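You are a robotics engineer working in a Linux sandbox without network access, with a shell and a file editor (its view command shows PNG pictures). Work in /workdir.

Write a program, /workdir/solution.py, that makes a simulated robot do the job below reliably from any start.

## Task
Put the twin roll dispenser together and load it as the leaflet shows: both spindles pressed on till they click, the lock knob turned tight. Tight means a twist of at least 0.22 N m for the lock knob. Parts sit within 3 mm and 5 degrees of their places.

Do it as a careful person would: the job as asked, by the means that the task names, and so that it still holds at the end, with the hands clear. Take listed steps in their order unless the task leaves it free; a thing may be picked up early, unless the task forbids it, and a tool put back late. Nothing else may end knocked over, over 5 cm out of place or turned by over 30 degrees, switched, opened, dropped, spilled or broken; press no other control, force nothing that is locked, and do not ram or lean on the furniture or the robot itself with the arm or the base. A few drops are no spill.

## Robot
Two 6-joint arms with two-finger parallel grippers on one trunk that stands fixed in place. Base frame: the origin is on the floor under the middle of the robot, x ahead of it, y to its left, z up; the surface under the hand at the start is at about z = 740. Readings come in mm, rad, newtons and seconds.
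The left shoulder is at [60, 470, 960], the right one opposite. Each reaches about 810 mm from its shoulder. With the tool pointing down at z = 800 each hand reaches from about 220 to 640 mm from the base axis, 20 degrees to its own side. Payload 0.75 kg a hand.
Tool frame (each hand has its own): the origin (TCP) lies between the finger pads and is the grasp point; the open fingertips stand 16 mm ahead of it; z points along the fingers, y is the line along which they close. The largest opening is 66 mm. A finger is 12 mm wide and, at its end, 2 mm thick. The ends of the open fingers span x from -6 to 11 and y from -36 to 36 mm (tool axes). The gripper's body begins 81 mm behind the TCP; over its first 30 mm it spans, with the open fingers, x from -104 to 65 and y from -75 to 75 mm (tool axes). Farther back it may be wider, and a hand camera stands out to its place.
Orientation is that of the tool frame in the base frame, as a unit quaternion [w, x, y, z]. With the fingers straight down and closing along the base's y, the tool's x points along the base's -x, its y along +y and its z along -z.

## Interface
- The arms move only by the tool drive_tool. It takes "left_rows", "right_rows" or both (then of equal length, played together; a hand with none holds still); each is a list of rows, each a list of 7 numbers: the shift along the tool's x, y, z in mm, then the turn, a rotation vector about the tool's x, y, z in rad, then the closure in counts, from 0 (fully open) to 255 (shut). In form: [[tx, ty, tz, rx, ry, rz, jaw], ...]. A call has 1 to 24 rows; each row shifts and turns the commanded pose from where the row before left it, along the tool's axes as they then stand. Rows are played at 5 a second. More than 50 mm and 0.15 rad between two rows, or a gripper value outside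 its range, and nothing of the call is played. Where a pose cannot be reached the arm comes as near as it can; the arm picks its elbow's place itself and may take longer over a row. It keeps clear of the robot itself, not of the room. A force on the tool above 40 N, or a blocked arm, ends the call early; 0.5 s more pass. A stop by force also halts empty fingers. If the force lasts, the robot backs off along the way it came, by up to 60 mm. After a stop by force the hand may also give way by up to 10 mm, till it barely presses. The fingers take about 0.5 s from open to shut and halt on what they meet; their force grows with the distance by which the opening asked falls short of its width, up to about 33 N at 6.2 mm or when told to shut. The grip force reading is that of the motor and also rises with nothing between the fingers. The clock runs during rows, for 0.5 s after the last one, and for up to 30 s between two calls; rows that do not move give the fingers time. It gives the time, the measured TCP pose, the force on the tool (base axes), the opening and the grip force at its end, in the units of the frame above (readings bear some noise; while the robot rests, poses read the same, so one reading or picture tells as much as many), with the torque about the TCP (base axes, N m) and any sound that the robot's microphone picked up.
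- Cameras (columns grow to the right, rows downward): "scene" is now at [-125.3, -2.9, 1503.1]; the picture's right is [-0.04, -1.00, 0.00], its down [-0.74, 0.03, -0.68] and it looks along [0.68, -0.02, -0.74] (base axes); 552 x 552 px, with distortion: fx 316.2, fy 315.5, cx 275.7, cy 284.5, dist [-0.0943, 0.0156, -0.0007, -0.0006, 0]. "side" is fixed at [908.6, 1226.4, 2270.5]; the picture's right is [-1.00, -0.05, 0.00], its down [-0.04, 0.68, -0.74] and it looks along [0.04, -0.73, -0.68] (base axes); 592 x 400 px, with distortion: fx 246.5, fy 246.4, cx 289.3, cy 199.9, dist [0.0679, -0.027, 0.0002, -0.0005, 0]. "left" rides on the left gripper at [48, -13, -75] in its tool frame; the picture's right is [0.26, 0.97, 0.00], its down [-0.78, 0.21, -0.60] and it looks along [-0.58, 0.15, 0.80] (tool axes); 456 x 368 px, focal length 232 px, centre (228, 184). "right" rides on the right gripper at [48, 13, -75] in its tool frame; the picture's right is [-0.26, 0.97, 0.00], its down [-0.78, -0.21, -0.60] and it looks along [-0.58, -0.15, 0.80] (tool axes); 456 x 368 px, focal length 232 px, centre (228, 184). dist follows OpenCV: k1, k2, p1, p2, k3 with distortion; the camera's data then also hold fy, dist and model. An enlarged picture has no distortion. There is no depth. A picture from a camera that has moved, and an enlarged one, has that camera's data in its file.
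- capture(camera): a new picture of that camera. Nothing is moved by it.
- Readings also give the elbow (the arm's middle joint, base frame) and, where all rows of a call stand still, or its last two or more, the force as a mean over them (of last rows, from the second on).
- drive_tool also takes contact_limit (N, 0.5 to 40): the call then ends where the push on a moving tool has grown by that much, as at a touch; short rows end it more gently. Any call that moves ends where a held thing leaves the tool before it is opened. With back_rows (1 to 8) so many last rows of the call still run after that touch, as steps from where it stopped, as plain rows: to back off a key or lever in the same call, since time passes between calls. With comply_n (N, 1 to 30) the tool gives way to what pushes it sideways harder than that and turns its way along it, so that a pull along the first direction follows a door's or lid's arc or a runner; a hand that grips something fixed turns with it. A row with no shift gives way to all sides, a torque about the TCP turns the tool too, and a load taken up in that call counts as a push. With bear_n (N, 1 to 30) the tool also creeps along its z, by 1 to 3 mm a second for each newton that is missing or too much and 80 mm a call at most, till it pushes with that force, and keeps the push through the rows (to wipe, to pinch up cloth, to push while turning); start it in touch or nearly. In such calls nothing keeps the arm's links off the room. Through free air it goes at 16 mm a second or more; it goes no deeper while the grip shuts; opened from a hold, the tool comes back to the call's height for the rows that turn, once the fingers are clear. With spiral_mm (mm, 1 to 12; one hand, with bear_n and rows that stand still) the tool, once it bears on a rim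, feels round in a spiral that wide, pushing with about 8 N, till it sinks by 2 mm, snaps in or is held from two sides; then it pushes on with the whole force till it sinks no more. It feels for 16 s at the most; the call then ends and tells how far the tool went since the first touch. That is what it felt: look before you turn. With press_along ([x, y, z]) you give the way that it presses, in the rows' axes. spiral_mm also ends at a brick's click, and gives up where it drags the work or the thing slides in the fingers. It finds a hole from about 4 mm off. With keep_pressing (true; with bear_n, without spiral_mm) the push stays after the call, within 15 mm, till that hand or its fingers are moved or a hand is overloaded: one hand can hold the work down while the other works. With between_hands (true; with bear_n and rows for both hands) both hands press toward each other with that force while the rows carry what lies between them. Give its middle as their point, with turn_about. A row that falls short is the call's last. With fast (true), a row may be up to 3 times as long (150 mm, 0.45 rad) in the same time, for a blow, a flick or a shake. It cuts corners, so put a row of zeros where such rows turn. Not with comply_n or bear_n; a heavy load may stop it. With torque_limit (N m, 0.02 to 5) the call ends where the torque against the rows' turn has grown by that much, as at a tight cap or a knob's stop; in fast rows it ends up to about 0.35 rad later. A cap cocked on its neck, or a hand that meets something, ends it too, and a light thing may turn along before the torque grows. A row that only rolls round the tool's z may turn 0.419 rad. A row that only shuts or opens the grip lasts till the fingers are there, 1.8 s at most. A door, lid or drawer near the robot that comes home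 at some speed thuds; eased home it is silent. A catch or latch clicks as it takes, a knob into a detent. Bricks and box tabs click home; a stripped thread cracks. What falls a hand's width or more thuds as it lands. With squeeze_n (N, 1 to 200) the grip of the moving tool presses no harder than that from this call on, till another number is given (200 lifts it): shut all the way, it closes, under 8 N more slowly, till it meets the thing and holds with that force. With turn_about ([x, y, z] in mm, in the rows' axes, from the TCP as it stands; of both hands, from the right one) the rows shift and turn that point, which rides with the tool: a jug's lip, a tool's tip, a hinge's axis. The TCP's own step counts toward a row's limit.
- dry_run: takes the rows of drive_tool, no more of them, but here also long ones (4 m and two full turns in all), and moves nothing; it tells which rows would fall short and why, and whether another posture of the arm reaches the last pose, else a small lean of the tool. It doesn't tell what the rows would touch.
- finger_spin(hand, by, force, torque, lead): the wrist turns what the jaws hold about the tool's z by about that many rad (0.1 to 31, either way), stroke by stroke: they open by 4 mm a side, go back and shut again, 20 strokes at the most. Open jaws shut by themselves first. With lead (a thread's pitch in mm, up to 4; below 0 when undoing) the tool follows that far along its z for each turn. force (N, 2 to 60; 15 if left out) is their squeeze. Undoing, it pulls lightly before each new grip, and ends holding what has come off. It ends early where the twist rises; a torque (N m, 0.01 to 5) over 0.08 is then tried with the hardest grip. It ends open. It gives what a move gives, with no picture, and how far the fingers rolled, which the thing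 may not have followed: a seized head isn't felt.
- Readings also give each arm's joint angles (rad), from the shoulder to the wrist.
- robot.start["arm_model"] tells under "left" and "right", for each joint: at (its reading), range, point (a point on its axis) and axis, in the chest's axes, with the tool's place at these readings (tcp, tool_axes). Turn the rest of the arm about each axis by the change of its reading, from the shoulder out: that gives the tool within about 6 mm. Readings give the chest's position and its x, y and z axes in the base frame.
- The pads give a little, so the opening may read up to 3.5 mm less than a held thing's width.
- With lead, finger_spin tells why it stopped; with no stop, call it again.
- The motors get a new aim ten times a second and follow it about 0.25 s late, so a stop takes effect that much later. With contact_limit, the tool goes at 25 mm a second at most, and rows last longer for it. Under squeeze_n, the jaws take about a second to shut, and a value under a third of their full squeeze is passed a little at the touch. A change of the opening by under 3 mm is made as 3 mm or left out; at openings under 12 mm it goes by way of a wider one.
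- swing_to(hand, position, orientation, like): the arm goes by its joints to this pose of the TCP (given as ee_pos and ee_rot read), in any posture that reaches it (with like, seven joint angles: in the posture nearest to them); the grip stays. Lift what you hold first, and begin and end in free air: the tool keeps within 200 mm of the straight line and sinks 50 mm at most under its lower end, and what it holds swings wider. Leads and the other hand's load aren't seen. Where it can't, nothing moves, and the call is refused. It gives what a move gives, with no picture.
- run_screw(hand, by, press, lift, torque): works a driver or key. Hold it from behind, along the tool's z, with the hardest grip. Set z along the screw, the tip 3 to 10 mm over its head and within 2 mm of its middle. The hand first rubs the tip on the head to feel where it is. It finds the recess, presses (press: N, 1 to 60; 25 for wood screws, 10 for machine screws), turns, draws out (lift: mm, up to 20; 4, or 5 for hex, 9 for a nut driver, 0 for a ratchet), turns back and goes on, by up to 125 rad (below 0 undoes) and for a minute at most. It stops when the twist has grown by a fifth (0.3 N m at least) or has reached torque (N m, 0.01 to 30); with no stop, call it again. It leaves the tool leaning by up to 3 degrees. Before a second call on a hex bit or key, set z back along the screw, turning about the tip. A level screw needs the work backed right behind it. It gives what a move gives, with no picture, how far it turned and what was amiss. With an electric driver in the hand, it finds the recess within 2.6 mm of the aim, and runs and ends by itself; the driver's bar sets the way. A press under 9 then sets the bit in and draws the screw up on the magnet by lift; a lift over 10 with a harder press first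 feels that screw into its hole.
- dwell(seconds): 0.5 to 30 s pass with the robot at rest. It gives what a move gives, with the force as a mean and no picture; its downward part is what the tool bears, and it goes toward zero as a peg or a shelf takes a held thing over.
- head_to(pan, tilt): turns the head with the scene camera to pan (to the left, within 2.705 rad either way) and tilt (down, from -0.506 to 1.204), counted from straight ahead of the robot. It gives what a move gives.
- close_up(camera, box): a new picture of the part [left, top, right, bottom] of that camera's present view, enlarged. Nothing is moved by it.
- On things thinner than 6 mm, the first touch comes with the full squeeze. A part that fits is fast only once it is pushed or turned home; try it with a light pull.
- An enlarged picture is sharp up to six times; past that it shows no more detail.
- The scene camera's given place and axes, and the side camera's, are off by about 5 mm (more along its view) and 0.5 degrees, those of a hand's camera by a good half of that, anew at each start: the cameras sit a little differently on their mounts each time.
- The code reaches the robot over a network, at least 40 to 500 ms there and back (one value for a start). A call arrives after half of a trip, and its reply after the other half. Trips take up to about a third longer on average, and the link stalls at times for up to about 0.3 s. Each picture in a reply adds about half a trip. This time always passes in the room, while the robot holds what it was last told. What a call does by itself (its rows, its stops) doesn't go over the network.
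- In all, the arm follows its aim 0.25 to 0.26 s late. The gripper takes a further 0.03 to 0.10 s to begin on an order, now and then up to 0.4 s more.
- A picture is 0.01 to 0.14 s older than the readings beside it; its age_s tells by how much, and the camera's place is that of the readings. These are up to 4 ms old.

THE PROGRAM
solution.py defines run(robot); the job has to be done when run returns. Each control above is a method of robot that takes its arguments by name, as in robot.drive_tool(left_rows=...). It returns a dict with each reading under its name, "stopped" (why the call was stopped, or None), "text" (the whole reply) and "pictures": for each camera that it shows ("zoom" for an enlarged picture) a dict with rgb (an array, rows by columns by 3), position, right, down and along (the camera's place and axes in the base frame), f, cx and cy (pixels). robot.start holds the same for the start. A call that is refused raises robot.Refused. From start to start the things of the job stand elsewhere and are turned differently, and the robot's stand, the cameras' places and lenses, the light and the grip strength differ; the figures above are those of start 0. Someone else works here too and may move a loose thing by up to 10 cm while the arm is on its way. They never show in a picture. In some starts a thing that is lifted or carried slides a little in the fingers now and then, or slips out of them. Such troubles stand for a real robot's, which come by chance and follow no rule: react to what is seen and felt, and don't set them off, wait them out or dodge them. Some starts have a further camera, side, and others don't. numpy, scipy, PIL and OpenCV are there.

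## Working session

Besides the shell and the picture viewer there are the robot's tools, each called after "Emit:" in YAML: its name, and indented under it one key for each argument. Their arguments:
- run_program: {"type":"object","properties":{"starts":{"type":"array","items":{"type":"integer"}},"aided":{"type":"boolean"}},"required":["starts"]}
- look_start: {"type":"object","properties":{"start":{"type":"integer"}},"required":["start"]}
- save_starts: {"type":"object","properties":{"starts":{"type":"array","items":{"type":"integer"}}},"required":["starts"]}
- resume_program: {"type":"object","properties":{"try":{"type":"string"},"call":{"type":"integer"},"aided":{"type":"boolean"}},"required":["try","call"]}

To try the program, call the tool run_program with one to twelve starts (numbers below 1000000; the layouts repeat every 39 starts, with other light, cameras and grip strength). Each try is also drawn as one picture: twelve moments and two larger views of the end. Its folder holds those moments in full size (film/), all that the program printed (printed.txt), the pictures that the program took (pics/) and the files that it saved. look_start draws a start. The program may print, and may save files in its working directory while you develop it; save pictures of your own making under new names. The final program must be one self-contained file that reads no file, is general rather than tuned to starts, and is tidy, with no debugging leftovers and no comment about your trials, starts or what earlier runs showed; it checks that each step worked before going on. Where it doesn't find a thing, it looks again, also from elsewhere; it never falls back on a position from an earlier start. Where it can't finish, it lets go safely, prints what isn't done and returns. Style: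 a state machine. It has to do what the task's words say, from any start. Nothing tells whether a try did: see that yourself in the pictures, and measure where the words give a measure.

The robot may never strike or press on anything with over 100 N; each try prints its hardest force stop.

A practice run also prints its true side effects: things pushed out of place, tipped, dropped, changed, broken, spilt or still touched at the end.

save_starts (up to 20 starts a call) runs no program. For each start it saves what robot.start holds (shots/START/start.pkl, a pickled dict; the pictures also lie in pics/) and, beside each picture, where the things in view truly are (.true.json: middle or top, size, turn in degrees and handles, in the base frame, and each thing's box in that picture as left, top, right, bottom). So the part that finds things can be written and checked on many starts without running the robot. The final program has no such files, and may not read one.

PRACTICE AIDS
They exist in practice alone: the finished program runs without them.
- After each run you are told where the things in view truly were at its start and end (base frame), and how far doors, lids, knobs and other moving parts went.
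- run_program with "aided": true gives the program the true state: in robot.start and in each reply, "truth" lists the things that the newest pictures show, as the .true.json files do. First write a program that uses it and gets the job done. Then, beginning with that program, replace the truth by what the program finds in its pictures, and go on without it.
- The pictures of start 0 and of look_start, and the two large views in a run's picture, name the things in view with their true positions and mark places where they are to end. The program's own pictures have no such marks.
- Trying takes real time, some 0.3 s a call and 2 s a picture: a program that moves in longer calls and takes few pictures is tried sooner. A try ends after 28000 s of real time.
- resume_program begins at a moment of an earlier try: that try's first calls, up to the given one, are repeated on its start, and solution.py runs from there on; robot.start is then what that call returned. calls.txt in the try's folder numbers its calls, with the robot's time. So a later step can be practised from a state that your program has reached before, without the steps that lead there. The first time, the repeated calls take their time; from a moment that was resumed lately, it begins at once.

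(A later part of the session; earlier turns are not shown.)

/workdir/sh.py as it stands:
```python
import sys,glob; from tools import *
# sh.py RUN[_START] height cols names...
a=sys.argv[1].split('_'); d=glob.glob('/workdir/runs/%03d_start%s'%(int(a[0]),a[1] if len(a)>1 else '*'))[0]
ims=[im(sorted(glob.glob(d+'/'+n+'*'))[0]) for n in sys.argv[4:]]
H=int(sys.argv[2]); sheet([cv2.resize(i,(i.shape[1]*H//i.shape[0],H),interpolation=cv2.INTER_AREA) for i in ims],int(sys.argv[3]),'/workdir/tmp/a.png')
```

View /workdir/tmp/b358.png

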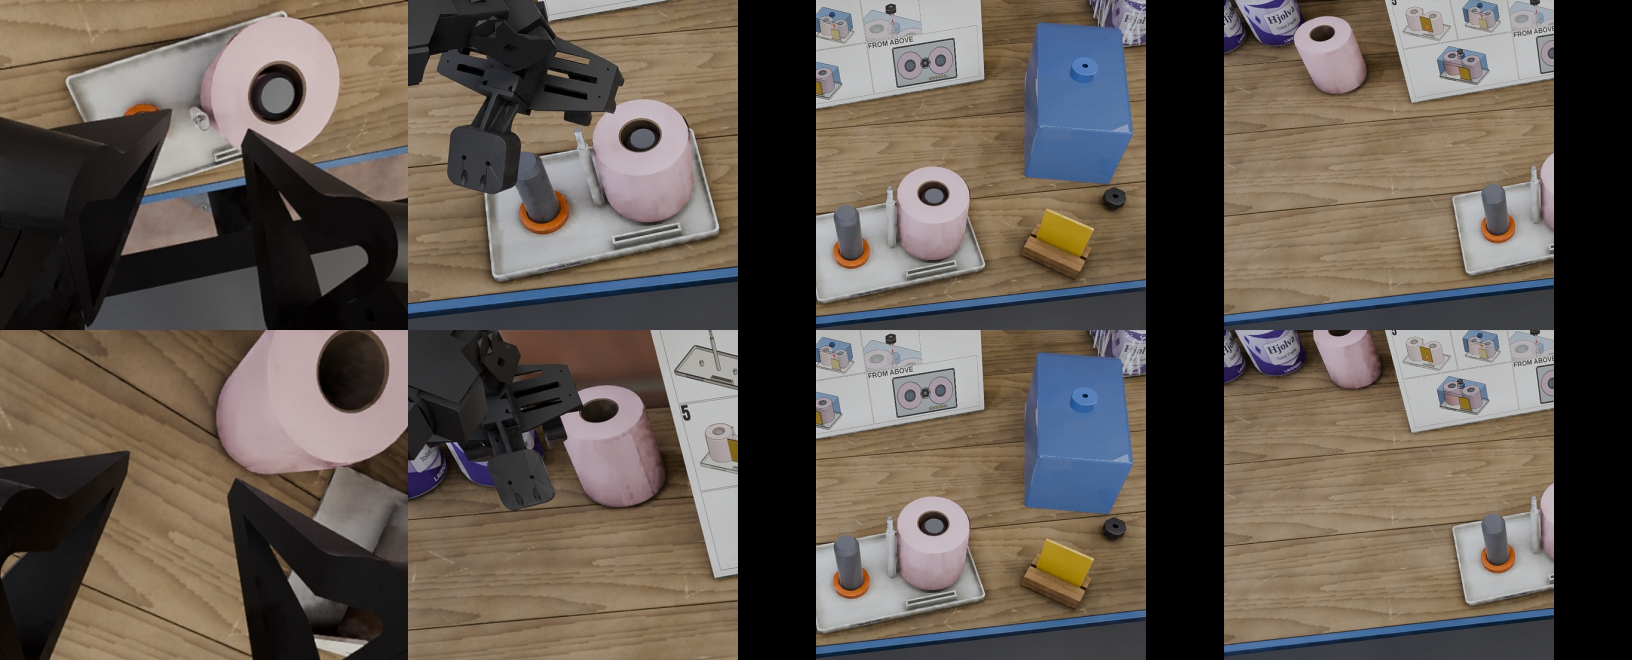

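```bash
cd /workdir; python3 sh.py 83_310 400 3 pics/500_zoom.png pics/501_zoom.png pics/508_zoom.png pics/509_zoom.png pics/512_zoom.png pics/516_zoom.png; cat runs/083_start310/printed.txt; grep -n "0\.32\|TIGHT" solution.py; grep -n -i "truth\|open(\|pickle\|imwrite\|debug\|TODO" solution.py
```

```text
The dispenser is put together and loaded.
865:    (SPINDLE, (-0.21, 0.32, -0.2), (0.05, 0.07, 0.28)),
1951:TIGHT = 0.22 + 0.1
2497:        while len(twists) < 16 and held < TIGHT + 0.08 and self.height() > -4:
2501:        self.snug = held > TIGHT / 2
2502:        return self.release if held > TIGHT else self.regrip
606:    def open(self, width, **options):
2107:        hand.open(HANDLING[self.move.thing.shape].opening)
2320:        hand.open(0, squeeze_n=way.squeeze)
2443:        hand.open(0, squeeze_n=2)
2445:            hand.open(HANDLING[SHUTTER].opening)
2446:        hand.open(0, squeeze_n=HANDLING[SHUTTER].squeeze)
2519:        hand.open(0)
```

View /workdir/tmp/a.png

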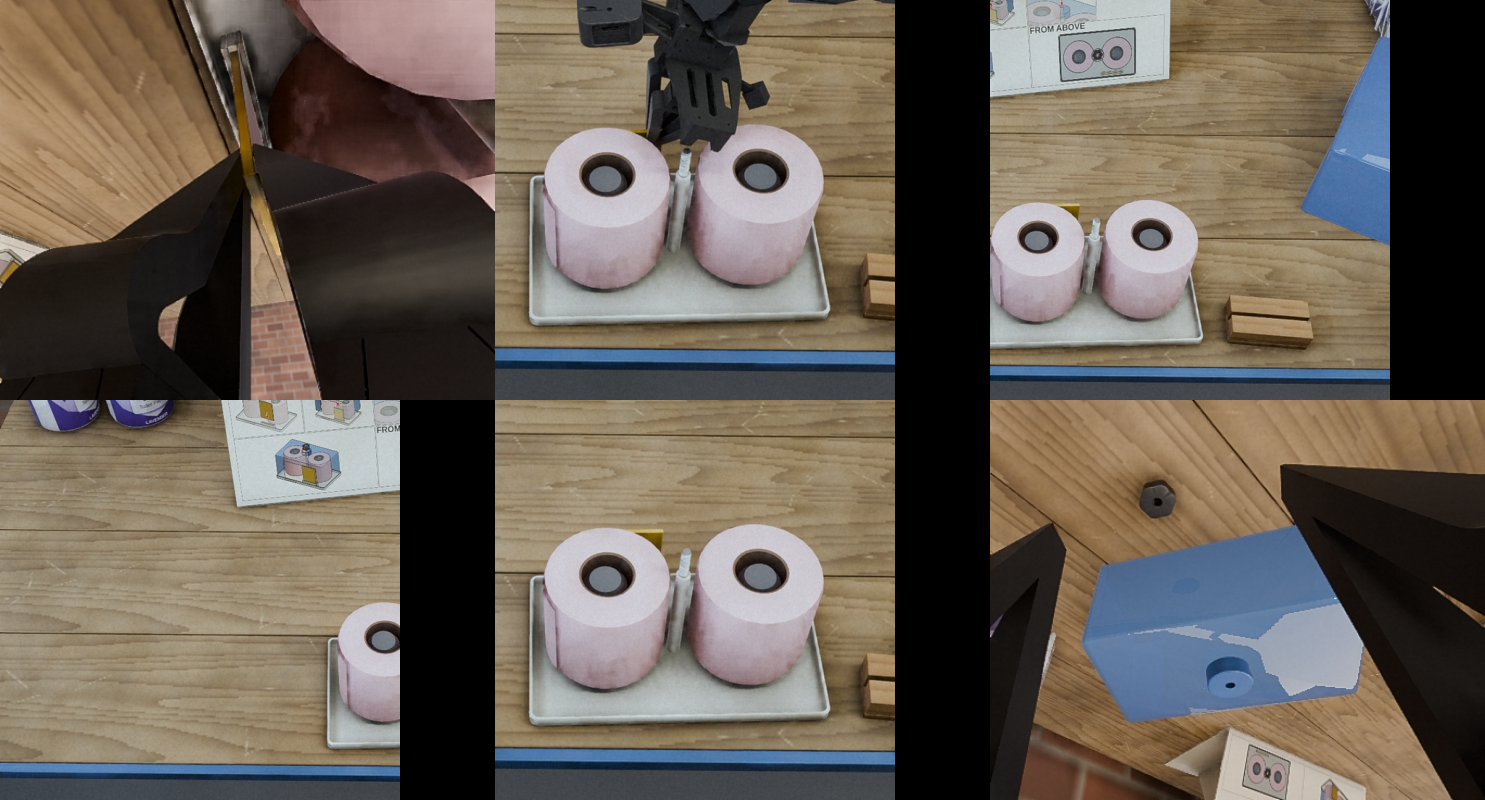

